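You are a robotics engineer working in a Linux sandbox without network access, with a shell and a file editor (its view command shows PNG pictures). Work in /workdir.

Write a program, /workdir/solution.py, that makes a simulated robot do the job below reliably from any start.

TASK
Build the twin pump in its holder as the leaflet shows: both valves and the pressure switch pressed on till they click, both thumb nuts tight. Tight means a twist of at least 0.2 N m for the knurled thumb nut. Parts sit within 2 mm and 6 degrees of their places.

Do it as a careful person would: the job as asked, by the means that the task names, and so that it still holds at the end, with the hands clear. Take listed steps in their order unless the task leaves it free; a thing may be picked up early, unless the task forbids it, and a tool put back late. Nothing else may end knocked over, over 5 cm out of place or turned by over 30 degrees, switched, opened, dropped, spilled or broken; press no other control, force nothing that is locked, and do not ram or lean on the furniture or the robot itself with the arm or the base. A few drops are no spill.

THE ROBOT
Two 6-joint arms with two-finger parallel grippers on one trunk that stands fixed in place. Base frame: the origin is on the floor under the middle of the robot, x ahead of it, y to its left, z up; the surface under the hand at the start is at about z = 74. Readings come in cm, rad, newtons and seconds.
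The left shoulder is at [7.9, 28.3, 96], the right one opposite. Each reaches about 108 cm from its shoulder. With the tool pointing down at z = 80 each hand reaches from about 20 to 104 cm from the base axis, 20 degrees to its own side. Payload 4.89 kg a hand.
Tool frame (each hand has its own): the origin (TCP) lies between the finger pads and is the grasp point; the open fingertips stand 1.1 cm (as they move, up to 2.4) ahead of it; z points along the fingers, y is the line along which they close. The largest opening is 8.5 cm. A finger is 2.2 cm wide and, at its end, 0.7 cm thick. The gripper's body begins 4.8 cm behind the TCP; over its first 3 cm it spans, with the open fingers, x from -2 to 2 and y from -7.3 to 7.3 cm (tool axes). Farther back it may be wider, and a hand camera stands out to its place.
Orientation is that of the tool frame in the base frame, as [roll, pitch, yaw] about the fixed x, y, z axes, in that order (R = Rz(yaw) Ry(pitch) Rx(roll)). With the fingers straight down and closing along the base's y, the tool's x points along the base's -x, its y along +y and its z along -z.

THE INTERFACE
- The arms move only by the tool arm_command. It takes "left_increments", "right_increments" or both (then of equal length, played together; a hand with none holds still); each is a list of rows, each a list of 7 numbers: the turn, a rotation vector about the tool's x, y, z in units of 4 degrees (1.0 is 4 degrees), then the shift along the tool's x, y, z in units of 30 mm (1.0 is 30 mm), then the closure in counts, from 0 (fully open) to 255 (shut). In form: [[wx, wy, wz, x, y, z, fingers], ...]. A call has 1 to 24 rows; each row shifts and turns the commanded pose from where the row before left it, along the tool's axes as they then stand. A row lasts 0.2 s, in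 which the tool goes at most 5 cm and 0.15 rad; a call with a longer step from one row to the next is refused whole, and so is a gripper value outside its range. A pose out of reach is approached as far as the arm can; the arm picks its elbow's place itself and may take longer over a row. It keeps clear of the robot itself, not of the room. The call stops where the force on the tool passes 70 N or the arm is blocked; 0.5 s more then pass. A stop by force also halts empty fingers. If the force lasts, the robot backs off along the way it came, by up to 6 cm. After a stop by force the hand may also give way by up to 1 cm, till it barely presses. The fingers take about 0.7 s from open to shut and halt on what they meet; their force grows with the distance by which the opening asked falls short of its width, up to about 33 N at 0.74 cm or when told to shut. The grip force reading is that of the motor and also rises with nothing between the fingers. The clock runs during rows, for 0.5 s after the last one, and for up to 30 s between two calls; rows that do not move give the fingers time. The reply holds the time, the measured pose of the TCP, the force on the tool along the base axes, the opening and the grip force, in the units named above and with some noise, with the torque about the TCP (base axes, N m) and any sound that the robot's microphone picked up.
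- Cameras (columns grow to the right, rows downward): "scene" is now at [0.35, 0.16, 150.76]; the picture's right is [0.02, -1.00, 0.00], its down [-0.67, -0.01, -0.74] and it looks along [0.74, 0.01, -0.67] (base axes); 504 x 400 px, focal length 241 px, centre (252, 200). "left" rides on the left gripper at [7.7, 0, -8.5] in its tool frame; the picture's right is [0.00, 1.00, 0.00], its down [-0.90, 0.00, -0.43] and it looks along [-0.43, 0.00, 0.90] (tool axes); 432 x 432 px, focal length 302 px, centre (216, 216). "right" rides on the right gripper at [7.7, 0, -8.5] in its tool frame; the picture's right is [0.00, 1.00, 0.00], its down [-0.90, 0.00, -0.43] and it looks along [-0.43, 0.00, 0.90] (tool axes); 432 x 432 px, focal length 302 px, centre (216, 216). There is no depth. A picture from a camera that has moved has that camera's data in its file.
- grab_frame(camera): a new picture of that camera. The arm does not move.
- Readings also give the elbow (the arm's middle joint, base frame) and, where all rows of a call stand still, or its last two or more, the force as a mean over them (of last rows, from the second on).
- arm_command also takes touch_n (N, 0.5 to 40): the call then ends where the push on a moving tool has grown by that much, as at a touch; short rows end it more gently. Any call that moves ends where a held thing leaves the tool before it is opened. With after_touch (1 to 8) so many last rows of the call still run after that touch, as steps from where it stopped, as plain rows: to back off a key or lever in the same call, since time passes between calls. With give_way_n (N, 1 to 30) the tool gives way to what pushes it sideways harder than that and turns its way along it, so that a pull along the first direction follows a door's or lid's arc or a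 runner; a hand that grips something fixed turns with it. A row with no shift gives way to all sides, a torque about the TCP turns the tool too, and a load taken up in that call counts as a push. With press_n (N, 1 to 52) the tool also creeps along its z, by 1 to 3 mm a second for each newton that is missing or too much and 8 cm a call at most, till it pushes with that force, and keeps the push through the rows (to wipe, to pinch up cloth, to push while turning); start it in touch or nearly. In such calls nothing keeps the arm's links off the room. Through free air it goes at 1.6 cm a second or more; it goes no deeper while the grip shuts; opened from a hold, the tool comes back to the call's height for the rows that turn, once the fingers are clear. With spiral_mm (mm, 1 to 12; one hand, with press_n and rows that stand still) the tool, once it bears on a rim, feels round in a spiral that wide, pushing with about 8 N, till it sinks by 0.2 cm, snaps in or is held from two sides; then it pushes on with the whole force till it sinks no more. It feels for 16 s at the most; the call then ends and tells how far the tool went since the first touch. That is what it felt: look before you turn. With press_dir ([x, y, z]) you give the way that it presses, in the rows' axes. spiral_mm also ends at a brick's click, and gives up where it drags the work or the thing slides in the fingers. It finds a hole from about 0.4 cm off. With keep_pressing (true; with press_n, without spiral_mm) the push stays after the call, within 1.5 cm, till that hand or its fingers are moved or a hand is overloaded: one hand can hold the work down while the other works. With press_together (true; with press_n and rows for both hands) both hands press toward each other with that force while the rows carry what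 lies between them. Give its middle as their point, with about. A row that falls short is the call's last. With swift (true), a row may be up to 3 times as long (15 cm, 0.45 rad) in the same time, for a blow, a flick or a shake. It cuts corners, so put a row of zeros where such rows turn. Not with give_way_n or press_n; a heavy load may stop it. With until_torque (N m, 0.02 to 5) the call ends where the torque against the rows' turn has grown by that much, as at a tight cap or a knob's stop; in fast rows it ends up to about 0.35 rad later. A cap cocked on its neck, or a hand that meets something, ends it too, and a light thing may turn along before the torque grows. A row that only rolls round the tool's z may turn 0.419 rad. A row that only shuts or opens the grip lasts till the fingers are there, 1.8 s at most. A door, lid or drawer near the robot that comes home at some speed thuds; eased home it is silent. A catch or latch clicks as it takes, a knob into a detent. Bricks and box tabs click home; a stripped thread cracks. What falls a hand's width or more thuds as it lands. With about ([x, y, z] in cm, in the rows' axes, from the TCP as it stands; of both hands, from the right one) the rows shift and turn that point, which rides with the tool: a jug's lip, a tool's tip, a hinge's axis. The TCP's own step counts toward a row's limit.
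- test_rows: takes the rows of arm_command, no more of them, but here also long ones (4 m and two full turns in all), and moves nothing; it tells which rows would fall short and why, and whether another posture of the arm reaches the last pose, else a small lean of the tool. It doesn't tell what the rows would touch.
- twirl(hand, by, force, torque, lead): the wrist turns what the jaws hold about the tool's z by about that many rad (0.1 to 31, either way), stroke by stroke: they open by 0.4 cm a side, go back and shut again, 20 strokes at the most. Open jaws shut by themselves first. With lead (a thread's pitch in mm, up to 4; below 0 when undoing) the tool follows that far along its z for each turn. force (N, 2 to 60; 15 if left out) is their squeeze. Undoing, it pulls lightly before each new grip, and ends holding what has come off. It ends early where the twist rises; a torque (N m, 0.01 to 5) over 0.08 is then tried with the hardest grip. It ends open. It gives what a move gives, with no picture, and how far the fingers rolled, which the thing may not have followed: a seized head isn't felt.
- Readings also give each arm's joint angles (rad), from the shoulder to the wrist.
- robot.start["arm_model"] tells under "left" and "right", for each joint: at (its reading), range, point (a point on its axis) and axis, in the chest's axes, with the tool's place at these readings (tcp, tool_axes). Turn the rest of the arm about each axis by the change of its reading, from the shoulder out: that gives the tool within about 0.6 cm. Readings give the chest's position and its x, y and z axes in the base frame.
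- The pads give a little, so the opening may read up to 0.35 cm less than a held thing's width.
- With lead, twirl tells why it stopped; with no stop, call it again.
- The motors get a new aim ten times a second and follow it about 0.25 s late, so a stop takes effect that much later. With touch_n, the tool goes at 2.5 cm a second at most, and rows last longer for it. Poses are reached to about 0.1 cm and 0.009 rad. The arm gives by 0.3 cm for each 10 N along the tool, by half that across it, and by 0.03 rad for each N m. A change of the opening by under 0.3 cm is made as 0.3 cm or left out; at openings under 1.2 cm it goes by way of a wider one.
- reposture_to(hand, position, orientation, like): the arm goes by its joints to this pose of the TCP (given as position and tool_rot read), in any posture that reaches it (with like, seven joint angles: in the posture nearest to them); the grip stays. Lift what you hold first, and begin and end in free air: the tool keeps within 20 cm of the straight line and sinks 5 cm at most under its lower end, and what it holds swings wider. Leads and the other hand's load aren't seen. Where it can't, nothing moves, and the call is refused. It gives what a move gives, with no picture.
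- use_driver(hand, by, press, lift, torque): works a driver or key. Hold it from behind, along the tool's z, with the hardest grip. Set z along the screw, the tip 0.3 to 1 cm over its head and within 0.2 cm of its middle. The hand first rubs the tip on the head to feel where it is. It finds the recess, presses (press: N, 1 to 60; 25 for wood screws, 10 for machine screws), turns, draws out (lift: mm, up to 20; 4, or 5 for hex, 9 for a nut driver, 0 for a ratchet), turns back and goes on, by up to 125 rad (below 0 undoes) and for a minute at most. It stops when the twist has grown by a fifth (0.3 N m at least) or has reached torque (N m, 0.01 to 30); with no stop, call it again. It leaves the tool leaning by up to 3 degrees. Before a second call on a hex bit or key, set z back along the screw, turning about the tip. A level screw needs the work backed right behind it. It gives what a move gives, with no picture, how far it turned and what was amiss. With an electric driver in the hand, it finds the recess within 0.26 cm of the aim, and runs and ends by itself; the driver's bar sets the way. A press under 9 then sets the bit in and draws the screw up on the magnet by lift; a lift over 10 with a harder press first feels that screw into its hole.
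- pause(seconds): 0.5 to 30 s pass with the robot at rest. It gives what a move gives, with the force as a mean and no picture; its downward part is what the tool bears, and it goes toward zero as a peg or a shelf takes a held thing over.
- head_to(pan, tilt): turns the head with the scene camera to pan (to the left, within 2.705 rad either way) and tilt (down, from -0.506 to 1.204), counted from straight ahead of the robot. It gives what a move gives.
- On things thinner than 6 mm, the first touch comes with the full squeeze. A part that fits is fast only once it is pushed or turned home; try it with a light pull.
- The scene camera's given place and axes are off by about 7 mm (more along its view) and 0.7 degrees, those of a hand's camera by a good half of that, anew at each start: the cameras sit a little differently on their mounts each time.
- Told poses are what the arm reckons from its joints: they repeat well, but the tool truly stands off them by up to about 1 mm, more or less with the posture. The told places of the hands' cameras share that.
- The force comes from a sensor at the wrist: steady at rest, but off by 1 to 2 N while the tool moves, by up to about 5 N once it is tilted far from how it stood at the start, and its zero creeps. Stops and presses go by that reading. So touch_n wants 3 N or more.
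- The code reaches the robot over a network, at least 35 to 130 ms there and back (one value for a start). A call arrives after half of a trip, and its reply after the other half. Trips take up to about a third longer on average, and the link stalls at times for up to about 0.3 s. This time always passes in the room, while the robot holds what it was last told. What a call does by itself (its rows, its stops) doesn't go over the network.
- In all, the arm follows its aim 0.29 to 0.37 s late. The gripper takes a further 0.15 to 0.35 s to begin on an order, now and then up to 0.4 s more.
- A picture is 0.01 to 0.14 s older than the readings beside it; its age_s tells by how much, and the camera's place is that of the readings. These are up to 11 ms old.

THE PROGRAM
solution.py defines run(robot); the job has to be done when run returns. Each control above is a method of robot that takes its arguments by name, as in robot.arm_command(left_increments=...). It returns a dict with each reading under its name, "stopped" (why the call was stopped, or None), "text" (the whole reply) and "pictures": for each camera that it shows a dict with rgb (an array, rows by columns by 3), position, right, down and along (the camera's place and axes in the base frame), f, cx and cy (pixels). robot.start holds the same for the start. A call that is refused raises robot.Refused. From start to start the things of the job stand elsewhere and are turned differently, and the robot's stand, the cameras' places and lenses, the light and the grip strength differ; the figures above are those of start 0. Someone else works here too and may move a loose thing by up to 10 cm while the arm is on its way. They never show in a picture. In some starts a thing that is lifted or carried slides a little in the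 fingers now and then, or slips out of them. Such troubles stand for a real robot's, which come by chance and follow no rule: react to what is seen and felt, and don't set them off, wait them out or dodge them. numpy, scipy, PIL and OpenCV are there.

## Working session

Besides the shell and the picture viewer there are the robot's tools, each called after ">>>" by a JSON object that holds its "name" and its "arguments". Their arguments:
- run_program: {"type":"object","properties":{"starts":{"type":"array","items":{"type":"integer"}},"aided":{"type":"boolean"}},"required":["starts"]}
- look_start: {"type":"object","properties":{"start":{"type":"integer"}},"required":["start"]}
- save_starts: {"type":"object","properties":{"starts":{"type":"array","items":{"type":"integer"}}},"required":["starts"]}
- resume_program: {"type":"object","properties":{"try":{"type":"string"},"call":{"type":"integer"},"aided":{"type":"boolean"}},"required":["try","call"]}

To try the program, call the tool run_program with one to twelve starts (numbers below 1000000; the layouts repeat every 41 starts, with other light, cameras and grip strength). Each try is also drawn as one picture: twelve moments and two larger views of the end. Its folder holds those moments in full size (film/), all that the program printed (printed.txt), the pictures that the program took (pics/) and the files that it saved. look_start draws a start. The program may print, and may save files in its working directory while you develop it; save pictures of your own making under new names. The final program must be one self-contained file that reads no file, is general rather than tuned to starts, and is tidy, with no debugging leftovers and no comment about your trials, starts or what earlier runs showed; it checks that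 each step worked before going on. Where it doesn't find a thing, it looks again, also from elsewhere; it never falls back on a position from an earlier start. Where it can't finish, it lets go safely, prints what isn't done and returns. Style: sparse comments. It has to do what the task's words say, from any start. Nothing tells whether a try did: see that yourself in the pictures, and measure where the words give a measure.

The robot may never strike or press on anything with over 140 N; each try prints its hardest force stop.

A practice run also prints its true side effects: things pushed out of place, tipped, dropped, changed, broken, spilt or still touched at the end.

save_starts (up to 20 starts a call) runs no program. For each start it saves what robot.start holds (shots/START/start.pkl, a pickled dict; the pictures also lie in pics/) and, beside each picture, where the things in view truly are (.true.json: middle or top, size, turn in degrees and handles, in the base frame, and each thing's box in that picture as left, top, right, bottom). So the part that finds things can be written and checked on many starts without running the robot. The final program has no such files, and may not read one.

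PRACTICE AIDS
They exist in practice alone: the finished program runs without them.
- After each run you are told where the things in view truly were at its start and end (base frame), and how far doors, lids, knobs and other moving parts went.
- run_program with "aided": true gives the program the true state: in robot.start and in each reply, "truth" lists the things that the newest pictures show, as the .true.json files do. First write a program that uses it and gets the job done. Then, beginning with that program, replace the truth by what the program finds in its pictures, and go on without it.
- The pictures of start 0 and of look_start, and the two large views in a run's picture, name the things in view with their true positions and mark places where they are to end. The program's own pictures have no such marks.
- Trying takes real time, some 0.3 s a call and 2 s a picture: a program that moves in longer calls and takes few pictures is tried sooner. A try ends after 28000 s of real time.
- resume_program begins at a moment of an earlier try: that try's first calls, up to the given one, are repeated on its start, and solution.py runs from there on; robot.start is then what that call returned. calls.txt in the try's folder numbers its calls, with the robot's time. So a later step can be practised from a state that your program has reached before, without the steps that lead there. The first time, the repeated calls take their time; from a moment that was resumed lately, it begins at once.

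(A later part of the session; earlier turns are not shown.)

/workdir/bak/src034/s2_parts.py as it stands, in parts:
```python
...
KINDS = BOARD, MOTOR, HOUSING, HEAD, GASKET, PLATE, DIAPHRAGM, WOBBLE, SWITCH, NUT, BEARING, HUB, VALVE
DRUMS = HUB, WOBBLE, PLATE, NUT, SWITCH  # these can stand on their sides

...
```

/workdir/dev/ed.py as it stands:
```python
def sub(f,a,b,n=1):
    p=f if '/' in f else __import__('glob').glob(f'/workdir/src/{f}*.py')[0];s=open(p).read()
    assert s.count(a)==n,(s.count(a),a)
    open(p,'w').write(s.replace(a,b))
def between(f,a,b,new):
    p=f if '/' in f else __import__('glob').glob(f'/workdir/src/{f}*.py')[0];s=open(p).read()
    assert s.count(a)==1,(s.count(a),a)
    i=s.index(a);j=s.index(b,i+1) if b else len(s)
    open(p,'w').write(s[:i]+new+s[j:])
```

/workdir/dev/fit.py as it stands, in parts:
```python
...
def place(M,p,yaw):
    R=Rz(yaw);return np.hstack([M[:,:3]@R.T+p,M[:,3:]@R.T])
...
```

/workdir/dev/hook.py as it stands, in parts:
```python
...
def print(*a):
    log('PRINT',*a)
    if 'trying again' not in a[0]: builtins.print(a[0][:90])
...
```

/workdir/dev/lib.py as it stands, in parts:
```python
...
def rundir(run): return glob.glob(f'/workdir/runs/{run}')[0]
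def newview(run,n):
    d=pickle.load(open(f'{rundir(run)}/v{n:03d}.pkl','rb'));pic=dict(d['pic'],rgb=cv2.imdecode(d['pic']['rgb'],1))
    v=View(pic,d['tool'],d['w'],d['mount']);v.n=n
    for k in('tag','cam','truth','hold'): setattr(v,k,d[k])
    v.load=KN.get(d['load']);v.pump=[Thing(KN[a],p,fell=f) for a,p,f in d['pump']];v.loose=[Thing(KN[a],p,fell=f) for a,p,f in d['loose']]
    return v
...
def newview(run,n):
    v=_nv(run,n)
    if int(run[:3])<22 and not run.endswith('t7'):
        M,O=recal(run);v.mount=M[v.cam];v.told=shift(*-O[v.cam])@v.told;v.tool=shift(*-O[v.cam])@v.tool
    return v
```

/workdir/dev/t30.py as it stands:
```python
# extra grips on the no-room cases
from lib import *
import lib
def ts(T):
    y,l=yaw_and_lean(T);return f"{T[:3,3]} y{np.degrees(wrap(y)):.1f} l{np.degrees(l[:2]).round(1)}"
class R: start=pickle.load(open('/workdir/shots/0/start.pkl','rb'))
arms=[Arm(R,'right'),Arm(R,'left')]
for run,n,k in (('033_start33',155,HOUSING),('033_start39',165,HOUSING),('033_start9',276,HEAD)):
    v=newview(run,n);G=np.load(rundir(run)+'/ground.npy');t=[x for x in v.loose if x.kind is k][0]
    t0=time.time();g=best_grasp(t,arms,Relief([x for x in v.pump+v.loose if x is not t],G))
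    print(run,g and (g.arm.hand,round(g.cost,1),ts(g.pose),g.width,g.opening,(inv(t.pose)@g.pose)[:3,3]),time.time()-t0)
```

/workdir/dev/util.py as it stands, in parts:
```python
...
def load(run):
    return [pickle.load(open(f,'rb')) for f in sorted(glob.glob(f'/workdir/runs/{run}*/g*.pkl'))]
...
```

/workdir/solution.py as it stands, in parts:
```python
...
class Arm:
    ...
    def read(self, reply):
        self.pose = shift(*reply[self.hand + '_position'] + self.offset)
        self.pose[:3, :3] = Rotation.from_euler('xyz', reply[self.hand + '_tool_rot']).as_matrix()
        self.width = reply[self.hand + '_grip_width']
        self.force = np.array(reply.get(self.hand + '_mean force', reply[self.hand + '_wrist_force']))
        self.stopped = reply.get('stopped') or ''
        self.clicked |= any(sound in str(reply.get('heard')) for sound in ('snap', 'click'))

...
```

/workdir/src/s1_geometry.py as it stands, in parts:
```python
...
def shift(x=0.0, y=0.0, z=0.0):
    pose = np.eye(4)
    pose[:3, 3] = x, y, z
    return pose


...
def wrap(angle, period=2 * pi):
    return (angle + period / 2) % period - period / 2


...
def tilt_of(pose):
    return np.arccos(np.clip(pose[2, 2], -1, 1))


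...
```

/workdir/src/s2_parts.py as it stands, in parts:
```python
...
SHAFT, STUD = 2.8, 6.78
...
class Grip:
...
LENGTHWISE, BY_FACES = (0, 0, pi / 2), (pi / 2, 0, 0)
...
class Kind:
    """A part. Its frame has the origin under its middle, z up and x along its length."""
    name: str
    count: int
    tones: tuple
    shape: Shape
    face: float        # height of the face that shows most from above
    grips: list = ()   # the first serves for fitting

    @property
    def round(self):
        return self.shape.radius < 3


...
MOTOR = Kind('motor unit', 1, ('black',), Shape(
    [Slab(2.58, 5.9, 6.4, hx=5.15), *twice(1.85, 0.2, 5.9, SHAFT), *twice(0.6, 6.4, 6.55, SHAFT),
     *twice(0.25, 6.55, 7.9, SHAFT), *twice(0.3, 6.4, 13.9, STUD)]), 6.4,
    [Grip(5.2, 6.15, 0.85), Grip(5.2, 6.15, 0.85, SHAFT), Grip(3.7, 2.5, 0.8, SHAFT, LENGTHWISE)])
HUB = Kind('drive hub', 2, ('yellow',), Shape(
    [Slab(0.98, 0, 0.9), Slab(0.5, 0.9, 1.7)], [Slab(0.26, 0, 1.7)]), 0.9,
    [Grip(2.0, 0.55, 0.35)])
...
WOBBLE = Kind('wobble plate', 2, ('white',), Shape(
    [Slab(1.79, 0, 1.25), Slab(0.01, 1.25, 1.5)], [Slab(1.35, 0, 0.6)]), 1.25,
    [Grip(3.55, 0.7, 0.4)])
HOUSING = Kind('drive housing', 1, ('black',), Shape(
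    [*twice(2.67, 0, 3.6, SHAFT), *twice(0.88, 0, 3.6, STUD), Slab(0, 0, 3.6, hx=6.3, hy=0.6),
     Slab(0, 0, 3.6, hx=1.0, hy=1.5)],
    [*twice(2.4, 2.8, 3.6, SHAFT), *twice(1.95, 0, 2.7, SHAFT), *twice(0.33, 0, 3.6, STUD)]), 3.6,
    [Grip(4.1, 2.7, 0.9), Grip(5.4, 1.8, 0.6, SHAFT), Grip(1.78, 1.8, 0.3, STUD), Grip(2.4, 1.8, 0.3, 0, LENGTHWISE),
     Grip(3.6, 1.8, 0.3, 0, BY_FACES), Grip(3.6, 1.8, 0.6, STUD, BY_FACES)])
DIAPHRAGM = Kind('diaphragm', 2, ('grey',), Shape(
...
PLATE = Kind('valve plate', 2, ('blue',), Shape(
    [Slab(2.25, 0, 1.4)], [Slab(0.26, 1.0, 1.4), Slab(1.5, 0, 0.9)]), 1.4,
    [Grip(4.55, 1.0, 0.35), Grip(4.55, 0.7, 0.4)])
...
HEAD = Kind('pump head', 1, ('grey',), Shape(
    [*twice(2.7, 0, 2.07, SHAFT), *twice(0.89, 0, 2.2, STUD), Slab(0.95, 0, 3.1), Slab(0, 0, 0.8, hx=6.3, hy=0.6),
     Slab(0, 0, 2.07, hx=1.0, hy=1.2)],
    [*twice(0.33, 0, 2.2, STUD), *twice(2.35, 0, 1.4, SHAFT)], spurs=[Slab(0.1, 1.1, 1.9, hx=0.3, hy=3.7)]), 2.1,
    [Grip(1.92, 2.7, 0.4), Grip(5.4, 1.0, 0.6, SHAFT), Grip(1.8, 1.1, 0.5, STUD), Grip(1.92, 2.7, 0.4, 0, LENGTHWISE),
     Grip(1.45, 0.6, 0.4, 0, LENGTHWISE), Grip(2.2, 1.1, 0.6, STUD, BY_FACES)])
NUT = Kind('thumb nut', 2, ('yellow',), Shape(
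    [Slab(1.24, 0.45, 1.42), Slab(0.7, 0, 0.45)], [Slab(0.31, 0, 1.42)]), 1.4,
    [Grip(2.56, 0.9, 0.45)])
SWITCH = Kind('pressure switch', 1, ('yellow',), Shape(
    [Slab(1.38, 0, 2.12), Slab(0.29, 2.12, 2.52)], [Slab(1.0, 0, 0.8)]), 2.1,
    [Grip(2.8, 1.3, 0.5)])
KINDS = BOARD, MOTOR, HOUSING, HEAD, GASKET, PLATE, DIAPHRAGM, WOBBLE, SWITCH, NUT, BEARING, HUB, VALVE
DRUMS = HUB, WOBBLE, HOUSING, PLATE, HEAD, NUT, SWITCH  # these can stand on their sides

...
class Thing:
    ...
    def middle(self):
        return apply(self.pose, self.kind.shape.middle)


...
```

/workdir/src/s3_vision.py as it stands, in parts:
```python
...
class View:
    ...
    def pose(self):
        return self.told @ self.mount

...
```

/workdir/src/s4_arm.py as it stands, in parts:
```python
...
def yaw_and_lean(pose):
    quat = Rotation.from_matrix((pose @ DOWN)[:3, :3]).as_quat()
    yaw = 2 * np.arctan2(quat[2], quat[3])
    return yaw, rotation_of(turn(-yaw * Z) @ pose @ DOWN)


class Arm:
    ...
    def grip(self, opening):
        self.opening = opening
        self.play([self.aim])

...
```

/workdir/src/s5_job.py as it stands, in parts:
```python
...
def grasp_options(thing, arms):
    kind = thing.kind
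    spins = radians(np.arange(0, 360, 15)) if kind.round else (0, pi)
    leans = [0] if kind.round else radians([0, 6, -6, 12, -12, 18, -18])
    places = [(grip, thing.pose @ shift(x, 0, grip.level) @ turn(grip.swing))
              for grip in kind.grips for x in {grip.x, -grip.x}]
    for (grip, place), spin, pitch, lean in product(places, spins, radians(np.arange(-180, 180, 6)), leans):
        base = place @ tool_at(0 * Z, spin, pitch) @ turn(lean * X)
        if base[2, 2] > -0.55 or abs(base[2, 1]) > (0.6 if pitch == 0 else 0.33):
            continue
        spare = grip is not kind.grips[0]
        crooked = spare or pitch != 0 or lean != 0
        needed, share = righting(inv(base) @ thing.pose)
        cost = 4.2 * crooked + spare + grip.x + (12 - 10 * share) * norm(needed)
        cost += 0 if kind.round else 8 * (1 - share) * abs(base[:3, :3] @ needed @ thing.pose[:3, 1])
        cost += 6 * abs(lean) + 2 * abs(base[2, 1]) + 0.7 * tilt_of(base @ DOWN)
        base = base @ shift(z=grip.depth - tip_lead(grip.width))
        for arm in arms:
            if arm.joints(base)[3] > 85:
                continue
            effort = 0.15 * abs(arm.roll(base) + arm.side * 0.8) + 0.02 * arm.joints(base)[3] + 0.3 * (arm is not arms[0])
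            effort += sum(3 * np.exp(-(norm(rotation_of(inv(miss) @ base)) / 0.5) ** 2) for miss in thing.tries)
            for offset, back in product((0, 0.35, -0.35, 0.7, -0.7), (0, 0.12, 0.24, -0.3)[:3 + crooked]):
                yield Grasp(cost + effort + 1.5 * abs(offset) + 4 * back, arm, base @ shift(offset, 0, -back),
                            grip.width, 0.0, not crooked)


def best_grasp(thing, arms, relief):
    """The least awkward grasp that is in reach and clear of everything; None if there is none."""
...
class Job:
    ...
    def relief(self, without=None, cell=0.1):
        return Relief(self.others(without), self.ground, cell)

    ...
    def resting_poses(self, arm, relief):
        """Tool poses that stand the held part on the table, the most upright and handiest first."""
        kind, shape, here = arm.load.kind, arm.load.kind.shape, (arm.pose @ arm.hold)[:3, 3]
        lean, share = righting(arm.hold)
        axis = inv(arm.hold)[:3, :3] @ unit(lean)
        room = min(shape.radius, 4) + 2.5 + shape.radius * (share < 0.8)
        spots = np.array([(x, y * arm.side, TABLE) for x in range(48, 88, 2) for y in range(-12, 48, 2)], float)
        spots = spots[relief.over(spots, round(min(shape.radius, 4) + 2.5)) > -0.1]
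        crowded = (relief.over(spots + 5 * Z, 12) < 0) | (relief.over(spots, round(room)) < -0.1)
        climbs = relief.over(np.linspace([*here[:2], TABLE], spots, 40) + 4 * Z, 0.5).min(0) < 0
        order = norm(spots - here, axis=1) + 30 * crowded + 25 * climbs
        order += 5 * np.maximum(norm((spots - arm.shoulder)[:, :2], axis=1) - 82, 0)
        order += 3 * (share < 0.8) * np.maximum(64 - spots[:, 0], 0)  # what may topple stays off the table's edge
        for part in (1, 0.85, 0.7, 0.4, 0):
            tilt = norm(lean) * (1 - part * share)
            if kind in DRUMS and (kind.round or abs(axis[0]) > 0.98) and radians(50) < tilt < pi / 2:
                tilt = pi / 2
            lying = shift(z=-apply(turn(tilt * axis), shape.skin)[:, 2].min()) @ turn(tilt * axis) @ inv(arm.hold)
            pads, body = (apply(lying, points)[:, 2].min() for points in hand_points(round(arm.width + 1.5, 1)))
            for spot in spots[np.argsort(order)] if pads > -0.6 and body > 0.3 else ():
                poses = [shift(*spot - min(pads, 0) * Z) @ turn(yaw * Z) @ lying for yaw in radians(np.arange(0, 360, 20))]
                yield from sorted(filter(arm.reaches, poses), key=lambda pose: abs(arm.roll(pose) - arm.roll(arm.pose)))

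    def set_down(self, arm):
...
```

>>> {"name": "run_program", "arguments": {"starts": [24,27,5,7], "aided": true}}

```text
start 24: the program ran to its end; ended at 1536 s after 430 calls; force stops 0; side effects: none; picture: runs/035_start24/film.png
truly, at the start (base frame, cm): twin motor unit middle [94.0, 20.7, 80.9], turned -90.0 degrees; brass drive hub middle [77.4, 37.8, 74.8], turned -109.0 degrees; hub bearing middle [54.9, 18.5, 74.4], turned 65.0 degrees; wobble plate middle [89.9, -3.4, 74.8], turned -90.0 degrees; twin pump diaphragm middle [61.9, 6.9, 74.6], turned 99.0 degrees; valve plate middle [77.4, -16.0, 74.7], turned -26.0 degrees; brass drive hub middle [88.2, 15.4, 74.8], turned -8.0 degrees; hub bearing middle [64.2, 21.1, 74.4], turned 94.0 degrees; wobble plate middle [79.6, 6.6, 74.8], turned 173.0 degrees; twin pump diaphragm middle [70.0, 27.8, 74.6], turned -27.0 degrees; valve plate middle [75.2, 14.3, 74.7], turned -53.0 degrees; drive housing middle [68.1, -33.5, 75.8], turned 116.0 degrees; head gasket middle [94.5, -33.2, 75.9], turned -93.0 degrees; twin pump head middle [80.4, -29.0, 75.6], turned -93.0 degrees; umbrella valve middle [64.7, -10.5, 74.8], turned 178.0 degrees; knurled thumb nut middle [86.8, -12.5, 74.7], turned 175.0 degrees
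truly, at the end (base frame, cm): twin motor unit middle [94.0, 20.7, 80.9], turned -90.0 degrees; wobble plate middle [89.9, -3.4, 74.8], turned -90.0 degrees; twin pump diaphragm middle [61.9, 6.9, 74.6], turned 99.0 degrees; valve plate middle [77.5, -16.2, 74.7], turned -25.0 degrees; wobble plate middle [79.6, 6.6, 74.8], turned 173.0 degrees; twin pump diaphragm middle [70.0, 27.8, 74.6], turned -27.0 degrees; valve plate middle [75.2, 14.3, 74.7], turned -53.0 degrees; drive housing middle [60.9, -27.1, 75.8], turned -60.0 degrees; head gasket middle [94.5, -33.2, 75.9], turned -93.0 degrees; twin pump head middle [75.5, -42.5, 75.5], turned -174.0 degrees; umbrella valve middle [64.7, -10.5, 74.8], turned 178.0 degrees; knurled thumb nut middle [86.8, -12.5, 74.7], turned 175.0 degrees; knurled thumb nut middle [60.9, -0.3, 74.7], turned -108.0 degrees

start 27: the program ran to its end; ended at 2374 s after 679 calls; force stops 0; side effects: none; picture: runs/035_start27/film.png
truly, at the start (base frame, cm): twin motor unit middle [93.1, 18.1, 80.9], turned 77.0 degrees; brass drive hub middle [65.4, 4.7, 74.8], turned -117.0 degrees; hub bearing middle [80.1, 3.0, 74.4], turned 62.0 degrees; wobble plate middle [68.0, -6.6, 74.8], turned 103.0 degrees; twin pump diaphragm middle [103.0, 21.2, 74.6], turned -2.0 degrees; valve plate middle [85.5, -6.5, 74.7], turned -5.0 degrees; brass drive hub middle [85.7, 9.0, 74.8], turned -103.0 degrees; hub bearing middle [76.4, 16.4, 74.4], turned -130.0 degrees; wobble plate middle [62.5, 19.4, 74.8], turned 159.0 degrees; twin pump diaphragm middle [85.9, -17.1, 74.6], turned 15.0 degrees; valve plate middle [81.4, -28.1, 74.7], turned -82.0 degrees; drive housing middle [66.8, -38.7, 75.8], turned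 -85.0 degrees; head gasket middle [97.7, -34.0, 75.9], turned -100.0 degrees; twin pump head middle [79.5, -47.3, 75.6], turned -100.0 degrees; umbrella valve middle [74.7, -19.2, 74.8], turned 158.0 degrees; knurled thumb nut middle [63.9, -15.5, 74.7], turned 48.0 degrees
truly, at the end (base frame, cm): twin motor unit middle [93.1, 18.1, 80.9], turned 77.0 degrees; wobble plate middle [68.0, -6.6, 74.8], turned 103.0 degrees; twin pump diaphragm middle [103.0, 21.2, 74.6], turned -2.0 degrees; valve plate middle [85.5, -6.5, 74.7], turned -5.0 degrees; wobble plate middle [62.5, 19.4, 74.8], turned 159.0 degrees; twin pump diaphragm middle [85.9, -17.1, 74.6], turned 15.0 degrees; valve plate middle [81.4, -28.1, 74.7], turned -82.0 degrees; drive housing middle [60.1, -34.4, 75.8], turned -101.0 degrees; head gasket middle [97.7, -34.0, 75.9], turned -100.0 degrees; twin pump head middle [77.7, -41.1, 75.5], turned -42.0 degrees; knurled thumb nut middle [63.9, -15.5, 74.7], turned 48.0 degrees; pressure switch middle [96.5, -13.4, 75.3], turned 21.0 degrees

start 5: the program ran to its end; ended at 2406 s after 669 calls; force stops 0; side effects: none; picture: runs/035_start5/film.png
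truly, at the start (base frame, cm): twin motor unit middle [77.0, 37.6, 80.9], turned -42.0 degrees; brass drive hub middle [68.4, 5.1, 74.8], turned -152.0 degrees; hub bearing middle [64.3, 26.7, 74.4], turned 155.0 degrees; wobble plate middle [93.0, 27.0, 74.8], turned -9.0 degrees; twin pump diaphragm middle [62.2, -3.7, 74.6], turned -170.0 degrees; valve plate middle [56.1, -12.8, 74.7], turned 31.0 degrees; brass drive hub middle [86.8, 4.9, 74.8], turned 52.0 degrees; hub bearing middle [92.9, 7.6, 74.4], turned -170.0 degrees; wobble plate middle [55.7, 7.8, 74.8], turned 170.0 degrees; twin pump diaphragm middle [79.3, -0.1, 74.6], turned -132.0 degrees; valve plate middle [88.5, -1.1, 74.7], turned -89.0 degrees; drive housing middle [62.7, -29.1, 75.8], turned -138.0 degrees; head gasket middle [93.0, -25.2, 75.9], turned -90.0 degrees; twin pump head middle [77.7, -28.3, 75.6], turned -103.0 degrees; knurled thumb nut middle [58.1, 14.8, 74.7], turned -78.0 degrees; umbrella valve middle [88.0, -28.2, 75.3], turned -90.0 degrees
truly, at the end (base frame, cm): twin motor unit middle [77.0, 37.6, 80.9], turned -42.0 degrees; brass drive hub middle [68.4, 5.1, 74.8], turned -152.0 degrees; wobble plate middle [93.0, 27.0, 74.8], turned -9.0 degrees; twin pump diaphragm middle [62.2, -3.7, 74.6], turned -170.0 degrees; valve plate middle [56.1, -12.8, 74.7], turned 31.0 degrees; wobble plate middle [55.7, 7.8, 74.8], turned 170.0 degrees; twin pump diaphragm middle [79.3, -0.1, 74.6], turned -132.0 degrees; valve plate middle [88.5, -1.1, 74.7], turned -89.0 degrees; drive housing middle [65.5, -45.8, 75.8], turned -80.0 degrees; head gasket middle [93.0, -25.2, 75.9], turned -90.0 degrees; twin pump head middle [73.7, -17.5, 75.5], turned 31.0 degrees;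 umbrella valve middle [90.7, -44.3, 74.8], turned -136.0 degrees; knurled thumb nut middle [58.1, 14.8, 74.7], turned -78.0 degrees; umbrella valve middle [88.0, -28.2, 75.3], turned -90.0 degrees; knurled thumb nut middle [68.6, 10.0, 74.7], turned 9.0 degrees; pressure switch middle [79.2, 7.8, 75.3], turned -106.0 degrees

start 7: the program ran to its end; ended at 2347 s after 643 calls; force stops 0; side effects: none; picture: runs/035_start7/film.png
truly, at the start (base frame, cm): twin motor unit middle [94.6, 35.7, 80.9], turned -118.0 degrees; brass drive hub middle [83.5, 37.4, 74.8], turned -154.0 degrees; hub bearing middle [65.8, 39.3, 74.4], turned 127.0 degrees; wobble plate middle [94.6, 16.3, 74.8], turned 108.0 degrees; twin pump diaphragm middle [64.0, 23.2, 74.6], turned 32.0 degrees; valve plate middle [84.0, 27.7, 74.7], turned 167.0 degrees; brass drive hub middle [74.7, 20.1, 74.8], turned -143.0 degrees; hub bearing middle [77.2, 28.6, 74.4], turned 22.0 degrees; wobble plate middle [63.2, 5.3, 74.8], turned 0.0 degrees; twin pump diaphragm middle [81.2, 0.7, 74.6], turned -51.0 degrees; valve plate middle [54.8, 9.9, 74.7], turned -90.0 degrees; drive housing middle [56.6, -16.1, 75.8], turned -20.0 degrees; head gasket middle [94.1, -20.4, 75.9], turned -91.0 degrees; twin pump head middle [76.2, -23.4, 75.6], turned -101.0 degrees; umbrella valve middle [67.4, -0.1, 74.8], turned -69.0 degrees; knurled thumb nut middle [65.0, 13.2, 74.7], turned 74.0 degrees
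truly, at the end (base frame, cm): twin motor unit middle [94.6, 35.7, 80.9], turned -118.0 degrees; wobble plate middle [94.6, 16.3, 74.8], turned 108.0 degrees; twin pump diaphragm middle [64.0, 23.2, 74.6], turned 32.0 degrees; valve plate middle [84.0, 27.7, 74.7], turned 167.0 degrees; brass drive hub middle [74.7, 20.1, 74.8], turned -143.0 degrees; wobble plate middle [63.2, 5.3, 74.8], turned 0.0 degrees; twin pump diaphragm middle [81.2, 0.7, 74.6], turned -51.0 degrees; valve plate middle [54.8, 9.9, 74.7], turned -90.0 degrees; drive housing middle [65.8, -16.8, 75.8], turned 120.0 degrees; head gasket middle [94.1, -20.4, 75.9], turned -91.0 degrees; twin pump head middle [78.1, -42.0, 75.5], turned 26.0 degrees; umbrella valve middle [63.5, -4.3, 74.7], turned -75.0 degrees; knurled thumb nut middle [65.0, 13.2, 74.7], turned 74.0 degrees; knurled thumb nut middle [88.0, 9.3, 74.7], turned -13.0 degrees; pressure switch middle [83.1, 11.3, 75.3], turned -100.0 degrees
```

```bash
cd /workdir && dev/rec 035
```

```text
## 035_start24
drive housing: 36:t0(0) g[0,54] 40:t0(0) g[0,54] 45:t90(90) || g[0,0] d[45,0] 50:t0(0) OK
pump head: 53:t0(0) g[0,54] 57:t166(166) || g[-8,-35] d[0,42] 62:t180(180) g[0,-48] <it slipped out of the fingers> 67:t179(180) g[0,47] d[0,-42] 72:t179(180) g[0,-49] d[0,42] 77:t179(180) g[0,-47] d[0,42] 82:t180(180) g[0,-48] d[0,42] 87:t178 g[0,-46] d[0,42] 92:t179(180) g[0,-49] NOT
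drive housing: d[0,42] 97:t0(0) g[0,0] 101:t0(0) g[0,0] 106:t0(0) || OK
pump head: 109:t179(180) || g[0,-47] d[0,42] 114:t180 g[0,-48] d[0,42] 119:t180 g[0,-48] <it is not where it was> 123:t179(180) g[0,-48] d[0,42] 127:t180 g[0,-48] <it is not where it was> 131:t179 g[0,-47] d[0,42] 135:t180(180) g[0,-48] d[0,42] 140:t179 g[0,-49] NOT d[0,42]
## 035_start27
drive housing: 60:t0(0) g[0,54] 64:t90(90) g[0,0] 69:t180 || g[0,0] d[0,-42] 74:t180 g[0,0] d[0,-42] 79:t180 g[0,0] d[0,-42] 84:t180(180) g[0,0] d[0,-42] 89:t180(180) g[0,0] d[0,-42] 94:t180(180) g[0,0] d[0,-42] 99:t180 g[0,0] d[0,-42] 104:t180 g[0,0] NOT
pump head: d[0,-42] 109:t0 g[0,54] 113:t180 || g[0,48] d[0,-42] 118:t180 g[0,-48] <it is not where it was> 122:t180 g[0,48] d[0,-42] 126:t152(152) g[0,-20] d[0,42] 131:t144 g[0,-12] d[0,42] 136:t179 g[0,-49] d[0,42] 141:t170(170) g[3,-32] d[0,48] 146:t169(170) g[2,-32] NOT
drive housing: d[0,48] 151:t180 || g[0,0] d[0,-42] 156:t180(180) g[0,0] d[0,-42] 161:t180(180) g[0,0] d[0,-42] 166:t180(180) g[0,0] d[0,-42] 171:t180(180) g[0,0] d[0,-42] 176:t180(180) g[0,0] d[0,-42] 181:t180 g[0,0] d[0,-42] 186:t180(180) g[0,0] NOT
pump head: d[1,-42] 191:t180(180) || g[0,48] d[1,-42] 196:t180(180) g[0,-48] <it is not where it was> 200:t180(180) g[0,48] d[0,-42] 204:t179(180) g[0,-49] d[0,42] 209:t180(180) g[0,-48] d[0,42] 214:t179(180) g[0,-49] <it is not where it was> 218:t180(180) g[0,-48] d[0,42] 222:t180(180) g[0,-48] <it is not where it was> NOT
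## /035_start5
drive housing: 36:t0(0) g[0,54] 40:t90(90) g[0,-3] 45:t180(180) || g[0,0] d[0,-42] 50:t180(180) g[0,0] d[0,-42] 55:t180(180) g[0,0] d[0,-42] 60:t180(180) g[0,0] d[0,-42] 65:t180 g[0,0] d[0,-42] 70:t179(180) g[0,-1] d[0,-42] 75:t180 g[0,0] d[0,-43] 80:t179(180) g[0,-1] NOT
pump head: d[0,-42] 85:t0 g[0,54] 89:t180 || g[0,-48] d[0,42] 94:t178 g[0,-46] d[0,42] 99:t180 g[0,-48] d[0,42] 104:t179 g[0,-47] d[0,42] 109:t179 g[0,-47] d[0,42] 114:t179 g[-1,-48] d[0,42] 119:t179 g[0,-49] d[0,42] 124:t179 g[0,-47] NOT
drive housing: d[0,42] 129:t180 || g[0,0] d[0,-42] 134:t180 g[0,0] d[0,-42] 139:t179(180) g[0,-1] d[0,-42] 144:t180(180) g[0,0] d[0,-42] 149:t179 g[0,-1] d[0,-42] 154:t179(180) g[0,-1] d[0,-42] 159:t180(180) g[0,0] d[0,-42] 164:t180(180) g[0,0] NOT
pump head: d[0,-42] 169:t180(180) || g[0,-48] d[0,42] 174:t180(180) g[0,-48] d[0,42] 179:t179(180) g[0,-47] d[0,42] 184:t180(180) g[-1,-48] d[0,42] 189:t179(180) g[0,-47] d[0,42] 194:t180 g[0,-48] d[0,42] 199:t179 g[0,-47] d[0,42] 204:t180(180) g[0,-48] <it is not where it was> NOT
## /035_start7
drive housing: 36:t0(0) g[0,54] 40:t90(90) g[0,0] 45:t180 || g[0,0] d[0,-42] 50:t180(180) g[0,0] d[0,-42] 55:t180(180) g[0,0] d[0,-42] 60:t180 g[0,0] d[0,-42] 65:t180(180) g[0,0] d[0,-42] 70:t180 g[0,0] d[0,-42] 75:t180 g[0,0] d[0,-42] 80:t180(180) g[0,0] NOT
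pump head: d[0,-42] 85:t0 g[0,54] 89:t179 || g[0,-49] d[0,42] 94:t180 g[0,-48] <it is not where it was> 98:t179 g[0,47] d[0,-42] 102:t179 g[0,-47] d[0,42] 107:t179 g[0,-47] d[0,42] 112:t178 g[0,-46] d[0,42] 117:t180 g[0,-48] d[0,42] 122:t179 g[0,-49] NOT
drive housing: d[0,42] 127:t180 || g[0,0] d[0,-42] 132:t180(180) g[0,0] d[0,-42] 137:t180(180) g[0,0] d[0,-42] 142:t180(180) g[0,0] d[0,-42] 147:t180 g[0,0] d[0,-42] 152:t180(180) g[0,0] d[0,-42] 157:t180 g[0,0] d[0,-42] 162:t180 g[0,0] NOT
pump head: d[0,-42] 167:t180(180) || g[0,-48] <it is not where it was> 171:t179(180) g[0,47] d[0,-42] 175:t180 g[0,-48] d[0,42] 180:t179(180) g[0,-47] d[0,42] 185:t179 g[0,-47] d[0,42] 190:t179 g[0,-47] <it is not where it was> 194:t179 g[0,49] d[0,-42] 198:t179 g[0,-47] NOT d[0,42]
```

```bash
cd /workdir/dev && python3 - <<'EOF'
from ed import *
sub('s2',"DRUMS = HUB, WOBBLE, HOUSING, PLATE, HEAD, NUT, SWITCH","DRUMS = HUB, WOBBLE, PLATE, NUT, SWITCH")
sub('s2',"""Grip(1.78, 1.8, 0.3, STUD), Grip(2.4, 1.8, 0.3, 0, LENGTHWISE),
     Grip(3.6, 1.8, 0.3, 0, BY_FACES), Grip(3.6, 1.8, 0.6, STUD, BY_FACES)])""","""Grip(3.6, 1.8, 0.3, 0, BY_FACES), Grip(1.78, 1.8, 0.3, STUD),
     Grip(3.6, 1.8, 0.6, STUD, BY_FACES), Grip(2.4, 1.8, 0.3, 0, LENGTHWISE)])""")
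sub('s2',"""Grip(1.8, 1.1, 0.5, STUD), Grip(1.92, 2.7, 0.4, 0, LENGTHWISE),
     Grip(1.45, 0.6, 0.4, 0, LENGTHWISE), Grip(2.2, 1.1, 0.6, STUD, BY_FACES)])""","""Grip(1.92, 2.7, 0.4, 0, LENGTHWISE), Grip(1.8, 1.1, 0.5, STUD),
     Grip(2.2, 1.1, 0.6, STUD, BY_FACES), Grip(1.45, 0.6, 0.4, 0, LENGTHWISE)])""")
sub('s2',"# the first serves for fitting","# the best first; only that one serves for fitting")
sub('s5',"""        cost += 0 if kind.round else 8 * (1 - share) * abs(base[:3, :3] @ needed @ thing.pose[:3, 1])
""","""        cost += 0.1 * grip.x * (place[:2, 3] - thing.middle[:2]) @ base[:2, 2]  # an end is best taken from outside
""")
sub('s5',"""        spare = grip is not kind.grips[0]
        crooked = spare or pitch""","""        rank = kind.grips.index(grip)
        crooked = rank != 0 or pitch""")
sub('s5',"4.2 * crooked + spare + grip.x +","4.2 * crooked + rank + grip.x / 2 +")
sub('s5',"if kind in DRUMS and (kind.round or abs(axis[0]) > 0.98) and radians(50)","if kind in DRUMS and radians(50)")
sub('s5',"""        for part in (1, 0.85, 0.7, 0.4, 0):
            tilt = norm(lean) * (1 - part * share)
""","""        steep = radians([72, 65, 58, 51]) if not kind.round and share < 0.6 else ()
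        for angle in sorted([*steep, *share * norm(lean) * np.array([1, 0.85, 0.7, 0.4, 0])], reverse=True):
            tilt = max(norm(lean) - angle, 0)
""")
EOF
sed -i 's/cost += 0.1 \* grip.x \* (place/cost += 0.3 * (grip.x > 0) * (place/' ../src/s5_job.py; grep -n "best taken" ../src/s5_job.py | awk '{print length}'
cat > t36.py <<'EOF'
# planned righting of upturned long parts
from lib import *
def ts(T):
    y,l=yaw_and_lean(T);return f"{T[:3,3]} y{np.degrees(wrap(y)):.1f} l{np.degrees(l[:2]).round(1)}"
class R: start=pickle.load(open('/workdir/shots/0/start.pkl','rb'))
for run,n,k in (('035_start27',72,HOUSING),('035_start27',116,HEAD),('035_start5',48,HOUSING),('035_start5',92,HEAD),('034_start24',177,HOUSING),('034_start27',346,HEAD),('026_start5',103,MOTOR),('035_start24',48,HOUSING)):
    v=newview(run,n);J=Job(R);J.ground=np.load(rundir(run)+'/ground.npy');J.pump,J.loose=v.pump,v.loose;t=[x for x in v.loose if x.kind is k][0]
    g=best_grasp(t,J.arms,J.relief(t));a=g.arm;a.pose=a.aim=shift(z=2)@g.pose;a.load=t;a.hold=inv(g.pose)@t.pose;a.width=g.width
    print(run,k.name,round(np.degrees(tilt_of(t.pose))),g.arm.hand,round(g.cost,1),ts(g.pose),g.width,a.hold[:3,3])
    def go(arm,p): print('   ->',ts(p),round(np.degrees(tilt_of(p@a.hold))));raise Setback
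    J.go=go;t0=time.time()
    with suppress(Setback): J.set_down(a)
    print('   ',round(time.time()-t0,1))
EOF
python3 t36.py
```

```text
124
035_start27 drive housing 180 right 25.5 [ 54.387 -41.371  76.574] y0.0 l[  0.1 -42.2] 5.4 [-3.285 -0.     1.64 ]
   -> [ 64.511 -37.814  86.329] y20.0 l[-0. 72.] 66
    0.0
035_start27 pump head 180 right 25.5 [ 47.635 -45.941  76.641] y86.0 l[-0.5 54. ] 5.4 [2.455 0.    2.781]
   -> [ 49.057 -47.634  85.099] y60.0 l[ -0. -72.] 54
    0.0
035_start5 drive housing 180 right 25.7 [ 61.837 -32.272  76.397] y149.8 l[-0.1 54.4] 5.4 [ 3.102 -0.     2.311]
   -> [ 64.215 -47.221  85.561] y100.0 l[ -0. -72.] 54
    0.0
035_start5 pump head 180 right 25.8 [ 74.959 -22.205  76.729] y70.6 l[  0.3 -47.9] 5.4 [-2.617  0.     2.516]
   -> [ 75.725 -18.44   85.608] y100.0 l[-0. 72.] 60
    0.0
034_start24 drive housing 179 right 25.8 [57.254 -5.294 76.614] y52.6 l[  0.6 -42.3] 5.4 [-3.285 -0.     1.64 ]
   -> [ 64.417 -37.65   86.329] y40.0 l[-0. 72.] 66
    0.0
034_start27 pump head 180 left 26.4 [87.733 -6.393 76.69 ] y-101.8 l[  0.  -41.6] 5.4 [-2.75   0.     2.234]
   -> [80.802 11.564 86.013] y-160.0 l[-0. 72.] 66
    0.0Traceback (most recent call last):
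  File "/workdir/dev/t36.py", line 7, in <module>
    v=newview(run,n);J=Job(R);J.ground=np.load(rundir(run)+'/ground.npy');J.pump,J.loose=v.pump,v.loose;t=[x for x in v.loose if x.kind is k][0]
                                                                                                          ~~~~~~~~~~~~~~~~~~~~~~~~~~~~~~~~~~~^^^
IndexError: list index out of range
```

```bash
cd /workdir && sed -i 's/^    ALL=.*/    ALL=[(HOUSING,2,0),(HEAD,2,0),(MOTOR,1,1),(HEAD,2,0)]*3/' dev/x_flip.py && dev/mk dev/x_flip.py && python3 -c "import ast;ast.parse(open('solution.py').read())"; cd dev; python3 t31.py k=housing k=head; python3 t30.py
```

```text
pump head        0:.... 20:.... -20:.... 45:.... -45:.... 90:.... -90:.... 135:XXXX -135:.... 180:....
drive housing    0:.... 20:.... -20:.... 45:..XX -45:XXXX 90:.... -90:.... 135:XXXX -135:..XX 180:....
033_start33 ('right', np.float64(9.3), '[62.889 -5.191 79.007] y-2.6 l[0. 0.]', 2.4, 4.0, array([0.   , 0.   , 3.588])) 3.0738587379455566
033_start39 ('right', np.float64(9.5), '[ 80.956 -14.956  77.588] y-0.4 l[0. 0.]', 2.4, 4.0, array([0.   , 0.   , 3.588])) 2.0791690349578857
033_start9 ('right', np.float64(9.6), '[ 77.148 -13.29   79.987] y-4.0 l[-3.7 31.1]', 1.92, 3.52, array([-0.   ,  0.662,  4.737])) 0.7142119407653809
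```

>>> {"name": "run_program", "arguments": {"starts": [24,27,5,7], "aided": true}}

```text
start 24: the program ran to its end; ended at 1011 s after 308 calls; force stops 0; side effects: none; picture: runs/036_start24/film.png
truly, at the start (base frame, cm): twin motor unit middle [94.0, 20.7, 80.9], turned -90.0 degrees; brass drive hub middle [77.4, 37.8, 74.8], turned -109.0 degrees; hub bearing middle [54.9, 18.5, 74.4], turned 65.0 degrees; wobble plate middle [89.9, -3.4, 74.8], turned -90.0 degrees; twin pump diaphragm middle [61.9, 6.9, 74.6], turned 99.0 degrees; valve plate middle [77.4, -16.0, 74.7], turned -26.0 degrees; brass drive hub middle [88.2, 15.4, 74.8], turned -8.0 degrees; hub bearing middle [64.2, 21.1, 74.4], turned 94.0 degrees; wobble plate middle [79.6, 6.6, 74.8], turned 173.0 degrees; twin pump diaphragm middle [70.0, 27.8, 74.6], turned -27.0 degrees; valve plate middle [75.2, 14.3, 74.7], turned -53.0 degrees; drive housing middle [68.1, -33.5, 75.8], turned 116.0 degrees; head gasket middle [94.5, -33.2, 75.9], turned -93.0 degrees; twin pump head middle [80.4, -29.0, 75.6], turned -93.0 degrees; umbrella valve middle [64.7, -10.5, 74.8], turned 178.0 degrees; knurled thumb nut middle [86.8, -12.5, 74.7], turned 175.0 degrees
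truly, at the end (base frame, cm): twin motor unit middle [71.8, 47.2, 76.7], turned -81.0 degrees; wobble plate middle [89.9, -3.4, 74.8], turned -90.0 degrees; twin pump diaphragm middle [61.9, 6.9, 74.6], turned 99.0 degrees; valve plate middle [77.4, -16.0, 74.7], turned -26.0 degrees; wobble plate middle [79.6, 6.6, 74.8], turned 173.0 degrees; twin pump diaphragm middle [70.0, 27.8, 74.6], turned -27.0 degrees; valve plate middle [75.2, 14.3, 74.7], turned -53.0 degrees; drive housing middle [61.2, -26.3, 75.8], turned -61.0 degrees; head gasket middle [95.0, -33.1, 75.9], turned -94.0 degrees; twin pump head middle [71.4, -49.1, 75.6], turned -100.0 degrees

start 27: the program ran to its end; ended at 885 s after 300 calls; force stops 0; side effects: none; picture: runs/036_start27/film.png
truly, at the start (base frame, cm): twin motor unit middle [93.1, 18.1, 80.9], turned 77.0 degrees; brass drive hub middle [65.4, 4.7, 74.8], turned -117.0 degrees; hub bearing middle [80.1, 3.0, 74.4], turned 62.0 degrees; wobble plate middle [68.0, -6.6, 74.8], turned 103.0 degrees; twin pump diaphragm middle [103.0, 21.2, 74.6], turned -2.0 degrees; valve plate middle [85.5, -6.5, 74.7], turned -5.0 degrees; brass drive hub middle [85.7, 9.0, 74.8], turned -103.0 degrees; hub bearing middle [76.4, 16.4, 74.4], turned -130.0 degrees; wobble plate middle [62.5, 19.4, 74.8], turned 159.0 degrees; twin pump diaphragm middle [85.9, -17.1, 74.6], turned 15.0 degrees; valve plate middle [81.4, -28.1, 74.7], turned -82.0 degrees; drive housing middle [66.8, -38.7, 75.8], turned -85.0 degrees; head gasket middle [97.7, -34.0, 75.9], turned -100.0 degrees; twin pump head middle [79.5, -47.3, 75.6], turned -100.0 degrees; umbrella valve middle [74.7, -19.2, 74.8], turned 158.0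 degrees; knurled thumb nut middle [63.9, -15.5, 74.7], turned 48.0 degrees
truly, at the end (base frame, cm): twin motor unit middle [86.4, 29.4, 80.9], turned 178.0 degrees; brass drive hub middle [65.4, 4.7, 74.8], turned -117.0 degrees; wobble plate middle [68.0, -6.6, 74.8], turned 103.0 degrees; twin pump diaphragm middle [103.0, 21.2, 74.6], turned -2.0 degrees; valve plate middle [85.5, -6.5, 74.7], turned -5.0 degrees; brass drive hub middle [85.7, 9.0, 74.8], turned -103.0 degrees; hub bearing middle [76.4, 16.4, 74.4], turned -130.0 degrees; wobble plate middle [62.5, 19.4, 74.8], turned 159.0 degrees; twin pump diaphragm middle [85.9, -17.1, 74.6], turned 15.0 degrees; valve plate middle [81.4, -28.1, 74.7], turned -82.0 degrees; drive housing middle [68.9, -36.2, 75.8], turned -167.0 degrees; head gasket middle [97.7, -34.0, 75.9], turned -100.0 degrees; twin pump head middle [62.6, -30.9, 75.6], turned 61.0 degrees; knurled thumb nut middle [63.9, -15.5, 74.7], turned 48.0 degrees; knurled thumb nut middle [54.8, -3.6, 74.7], turned 82.0 degrees

start 5: the program ran to its end; ended at 899 s after 280 calls; force stops 1, the hardest at 70 N; side effects: none; picture: runs/036_start5/film.png
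truly, at the start (base frame, cm): twin motor unit middle [77.0, 37.6, 80.9], turned -42.0 degrees; brass drive hub middle [68.4, 5.1, 74.8], turned -152.0 degrees; hub bearing middle [64.3, 26.7, 74.4], turned 155.0 degrees; wobble plate middle [93.0, 27.0, 74.8], turned -9.0 degrees; twin pump diaphragm middle [62.2, -3.7, 74.6], turned -170.0 degrees; valve plate middle [56.1, -12.8, 74.7], turned 31.0 degrees; brass drive hub middle [86.8, 4.9, 74.8], turned 52.0 degrees; hub bearing middle [92.9, 7.6, 74.4], turned -170.0 degrees; wobble plate middle [55.7, 7.8, 74.8], turned 170.0 degrees; twin pump diaphragm middle [79.3, -0.1, 74.6], turned -132.0 degrees; valve plate middle [88.5, -1.1, 74.7], turned -89.0 degrees; drive housing middle [62.7, -29.1, 75.8], turned -138.0 degrees; head gasket middle [93.0, -25.2, 75.9], turned -90.0 degrees; twin pump head middle [77.7, -28.3, 75.6], turned -103.0 degrees; knurled thumb nut middle [58.1, 14.8, 74.7], turned -78.0 degrees; umbrella valve middle [88.0, -28.2, 75.3], turned -90.0 degrees
truly, at the end (base frame, cm): twin motor unit middle [75.2, 39.8, 80.9], turned -59.0 degrees; hub bearing middle [64.3, 26.7, 74.4], turned 155.0 degrees; wobble plate middle [93.0, 27.0, 74.8], turned -9.0 degrees; twin pump diaphragm middle [62.2, -3.7, 74.6], turned -170.0 degrees; valve plate middle [56.1, -12.8, 74.7], turned 31.0 degrees; wobble plate middle [55.7, 7.8, 74.8], turned 170.0 degrees; twin pump diaphragm middle [79.3, -0.1, 74.6], turned -132.0 degrees; valve plate middle [88.5, -1.1, 74.7], turned -89.0 degrees; drive housing middle [64.6, -49.1, 75.8], turned 96.0 degrees; head gasket middle [93.0, -25.2, 75.9], turned -90.0 degrees; twin pump head middle [72.7, -30.2, 75.6], turned -42.0 degrees; umbrella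 valve middle [90.7, -44.3, 74.8], turned -136.0 degrees; knurled thumb nut middle [58.1, 14.8, 74.7], turned -78.0 degrees; umbrella valve middle [88.0, -28.2, 75.3], turned -90.0 degrees; pressure switch middle [79.2, 7.8, 75.3], turned -106.0 degrees

start 7: the program ran to its end; ended at 862 s after 268 calls; force stops 0; side effects: none; picture: runs/036_start7/film.png
truly, at the start (base frame, cm): twin motor unit middle [94.6, 35.7, 80.9], turned -118.0 degrees; brass drive hub middle [83.5, 37.4, 74.8], turned -154.0 degrees; hub bearing middle [65.8, 39.3, 74.4], turned 127.0 degrees; wobble plate middle [94.6, 16.3, 74.8], turned 108.0 degrees; twin pump diaphragm middle [64.0, 23.2, 74.6], turned 32.0 degrees; valve plate middle [84.0, 27.7, 74.7], turned 167.0 degrees; brass drive hub middle [74.7, 20.1, 74.8], turned -143.0 degrees; hub bearing middle [77.2, 28.6, 74.4], turned 22.0 degrees; wobble plate middle [63.2, 5.3, 74.8], turned 0.0 degrees; twin pump diaphragm middle [81.2, 0.7, 74.6], turned -51.0 degrees; valve plate middle [54.8, 9.9, 74.7], turned -90.0 degrees; drive housing middle [56.6, -16.1, 75.8], turned -20.0 degrees; head gasket middle [94.1, -20.4, 75.9], turned -91.0 degrees; twin pump head middle [76.2, -23.4, 75.6], turned -101.0 degrees; umbrella valve middle [67.4, -0.1, 74.8], turned -69.0 degrees; knurled thumb nut middle [65.0, 13.2, 74.7], turned 74.0 degrees
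truly, at the end (base frame, cm): twin motor unit middle [51.5, 37.4, 80.9], turned -158.0 degrees; hub bearing middle [65.8, 39.3, 74.4], turned 127.0 degrees; wobble plate middle [94.6, 16.3, 74.8], turned 108.0 degrees; twin pump diaphragm middle [64.0, 23.2, 74.6], turned 32.0 degrees; valve plate middle [84.0, 27.7, 74.7], turned 167.0 degrees; wobble plate middle [63.2, 5.3, 74.8], turned 0.0 degrees; valve plate middle [54.8, 9.9, 74.7], turned -90.0 degrees; drive housing middle [62.2, -34.7, 75.8], turned -73.0 degrees; head gasket middle [94.1, -20.4, 75.9], turned -91.0 degrees; twin pump head middle [72.9, -21.3, 75.6], turned 102.0 degrees; pressure switch middle [83.1, 11.3, 75.3], turned -100.0 degrees
```

```bash
cd /workdir && dev/rec 036
```

```text
## 036_start24
drive housing: 36:t0(0) g[0,54] 40:t0(0) g[0,54] 45:t90(90) || g[0,0] d[-51,0] 50:t0(0) OK
pump head: 53:t0(0) g[0,54] 57:t166(167) || g[8,-42] d[10,71] 62:t0(0) OK
motor unit: 65:t0(0) g[18,0] 69:t83(83) || g[0,17] <the fingers met something> 73:t83(83) g[1,17] d[0,-42] 77:t82(83) g[0,16] d[0,-42] 82:t82(83) g[0,16] <it slipped out of the fingers> 87:t88(83) g[1,22] <it slipped out of the fingers> 92:t89(83) g[0,22] <the fingers met something> NOT
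pump head: 96:t0(0) g[0,54] 100:t180(180) || g[0,54] d[0,-72] 105:t0(0) OK
## 036_start27
drive housing: 60:t0(0) g[0,54] 64:t90(90) g[0,0] 69:t180 || g[0,-42] d[0,72] 74:t0(0) OK
pump head: 77:t0(0) g[0,54] 81:t180(180) || g[-4,54] d[6,-72] 86:t0(0) OK
motor unit: 89:t0(0) g[18,0] 93:t83(83) || g[0,-17] d[0,55] 98:t0(0) OK
pump head: 101:t0(0) g[0,54] 105:t180(180) || g[0,54] d[0,-72] 110:t0(0) OK
## /036_start5
drive housing: 36:t0(0) g[0,54] 40:t90(90) g[0,-2] 45:t180(180) || g[0,54] d[0,-72] 50:t0(0) OK
pump head: 53:t0(0) g[0,54] 57:t180 || g[0,-42] <it is not where it was> 61:t179 g[0,54] d[0,-72] 65:t0(0) OK
motor unit: 68:t0(0) g[18,0] 72:t83(83) || g[0,-17] <the fingers met something> 76:t83(83) g[0,17] d[0,-42] 80:t82(83) g[0,-16] d[0,55] 85:t0(0) OK
pump head: 88:t0(0) g[0,54] 92:t180(180) || g[0,54] d[0,-72] 97:t0(0) OK
## /036_start7
drive housing: 36:t0(0) g[0,54] 40:t90(90) g[0,0] 45:t180(180) || g[0,-42] d[0,66] 50:t0(0) OK
pump head: 53:t0(0) g[0,54] 57:t0(0) g[0,54] 62:t0(0) || OK
motor unit: 65:t0(0) g[18,0] 69:t83(83) || g[0,-17] d[0,55] 74:t0(0) OK
pump head: 77:t0(0) g[0,54] 81:t0(0) g[0,54] 86:t180(180) || g[0,54] d[0,-72] 91:t0(0) OK
```

```bash
cd /workdir; grep -A32 "== recover motor" runs/036_start24/log.txt | cut -c1-250; grep -B6 -A6 "passed its limit" runs/036_start5/log.txt | cut -c1-250
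```

```text
569#191 == recover motor unit
569#191  grasp motor unit left c15.2 [61.89 41.79 77.43] y0.3 l[-0.1 17.1] open5.3 CROOKED
604#195  TOUCH [0.2  0.11 0.78] [-0.5  0.1  0.8] [0.03, -0.1, 0.01] the force on the tool changed by as much as was asked; the commanded pose now lies on the row's line, as far along as the tool got
606#197 PRINT motor unit: the fingers met something; trying again
613#201  seen [73, 74] motor unit  [59.45 38.95 75.88] y90.4 t82.8 s0.62 TRUE [66.5, 39.0] 73.3 y-90 t83
613#201  grasp motor unit left c18.2 [61.91 41.75 77.44] y0.5 l[ 0.6 16.8] open5.3 CROOKED
630#206  held 76 [ 1.91 -2.8   2.19] up[-52.3   0. ] y0.0 w 3.81
643#211  set down [58.8  48.03 82.6 ] y10.2 l[ -0.4 -42. ]
662#219  seen [77, 78, 79] motor unit fell [65.37 46.31 75.85] y99.9 t82.4 s0.59 TRUE [72.3, 47.5] 73.3 y-80 t83
662#219  grasp motor unit left c15.3 [67.32 49.49 77.41] y9.9 l[ 0.3 16.4] open5.3 CROOKED
690#224  held 81 [ 1.79 -2.8   2.12] up[-52.3  -0. ] y0.0 w 3.81
702#229  set down [58.68 47.85 82.5 ] y9.9 l[  0.1 -42.1]
720#236  seen [82, 83, 84] motor unit fell [65.29 46.24 75.83] y99.5 t82.4 s0.59 TRUE [72.3, 47.4] 73.3 y-81 t83
720#236  grasp motor unit left c15.3 [67.27 49.4  77.39] y9.5 l[ 0.3 16.4] open5.3 CROOKED
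750#241  held 86 [ 1.81 -2.8   2.08] up[-52.3  -0. ] y0.0 w 3.81
754#243    ! left stopped in row 7 (left hand): the held thing left the tool; the commanded pose is now the measured one   [65.07 48.96 79.56] y9.8 l[ -0.2 -15.4] 2.76 [ 1.1 -2.   3. ]
754#243 PRINT motor unit: it slipped out of the fingers; trying again
772#250  seen [87, 88, 89] motor unit fell [65.27 46.14 76.36] y101.0 t88.2 s0.35 TRUE [72.0, 47.5] 73.3 y-78 t83
772#250  grasp motor unit left c15.6 [68.38 43.87 77.6 ] y11.2 l[ 1.1 22.2] open5.3 CROOKED
805#255  held 91 [1.97 2.8  2.21] up[-52.3  -0. ] y0.0 w 3.81
810#257    ! left stopped in row 9 (left hand): the held thing left the tool; the commanded pose is now the measured one   [65.56 43.39 79.67] y10.4 l[  0.1 -24.6] 2.73 [-0.1 -0.5  1.1]
810#257 PRINT motor unit: it slipped out of the fingers; trying again
827#264  seen [92, 93, 94] motor unit fell [65.02 46.14 76.5 ] y98.6 t88.6 s0.39 TRUE [71.8, 47.2] 73.3 y-81 t83
827#264  grasp motor unit left c15.5 [67.19 49.31 77.75] y8.6 l[-0.4 22.5] open5.3 CROOKED
860#267  TOUCH [0.17 0.16 0.41] [0.1 1.4 1.6] [0.03, -0.05, 0.03] the force on the tool changed by as much as was asked; the commanded pose now lies on the row's line, as far along as the tool got
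862#269 PRINT motor unit: the fingers met something; trying again
862#269 NOT RECOVERED motor unit
862#269 == upset pump head
873#274  seen [96, 97] pump head  [ 75.21 -50.43  74.  ] y111.1 t0.0 s0.67 TRUE [75.2, -50.5] 74.0 y-69 t0
873#274  grasp pump head right c55.8 [ 74.77 -49.28  78.45] y111.1 l[ 0. 54.] open3.5 CROOKED
886#279  held 99 [-2.82  0.    3.8 ] up[46.4  0. ] y0.0 w 1.92
912#290  seen [100, 101, 102] pump head fell [ 76.85 -51.16  77.04] y112.8 t179.8 s0.65 TRUE [76.9, -51.2] 74.0 y113 t180
912#290 == recover pump head
714#235  set down [68.95 39.12 80.97] y-149.6 l[ 0.2 55. ]
727#241  seen [85, 86, 87] motor unit fell [75.2  39.91 74.  ] y120.8 t0.0 s0.68 TRUE [75.2, 39.8] 74.0 y-59 t0
727#241 RECOVERED motor unit 3
727#241 == upset pump head
764#246  seen [88, 89] pump head  [ 67.06 -27.96  74.  ] y-0.9 t0.0 s0.63 TRUE [67.0, -28.0] 74.0 y-1 t0
764#246  grasp pump head right c56.3 [ 68.28 -27.98  78.45] y-0.9 l[ 0. 54.] open3.5 CROOKED
778#250    ! right stopped in row 1 (right hand): the force on the tool passed its limit at 70 N (the readings are from after the stop); the commanded pose is now the measured one   [ 68.38 -28.13  78.52] y-1.5 l[-0.6 53.8] 1.91 [ 1.32 -0.8   2.96]
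778#251  held 91 [-2.87  0.    3.73] up[46.4  0. ] y0.0 w 1.91
808#263  seen [92, 93, 94] pump head fell [ 61.51 -21.79  77.02] y164.3 t179.5 s0.64 TRUE [61.4, -21.8] 74.0 y164 t180
808#263 == recover pump head
808#263  grasp pump head right c25.4 [ 57.96 -20.79  76.65] y164.1 l[-0.4 54.3] open7.0 CROOKED
842#268  held 96 [2.37 0.   2.69] up[-46.4  -0. ] y0.0 w 5.41
855#273  set down [ 73.39 -33.9   85.43] y140.1 l[  0.  -71.7]
```

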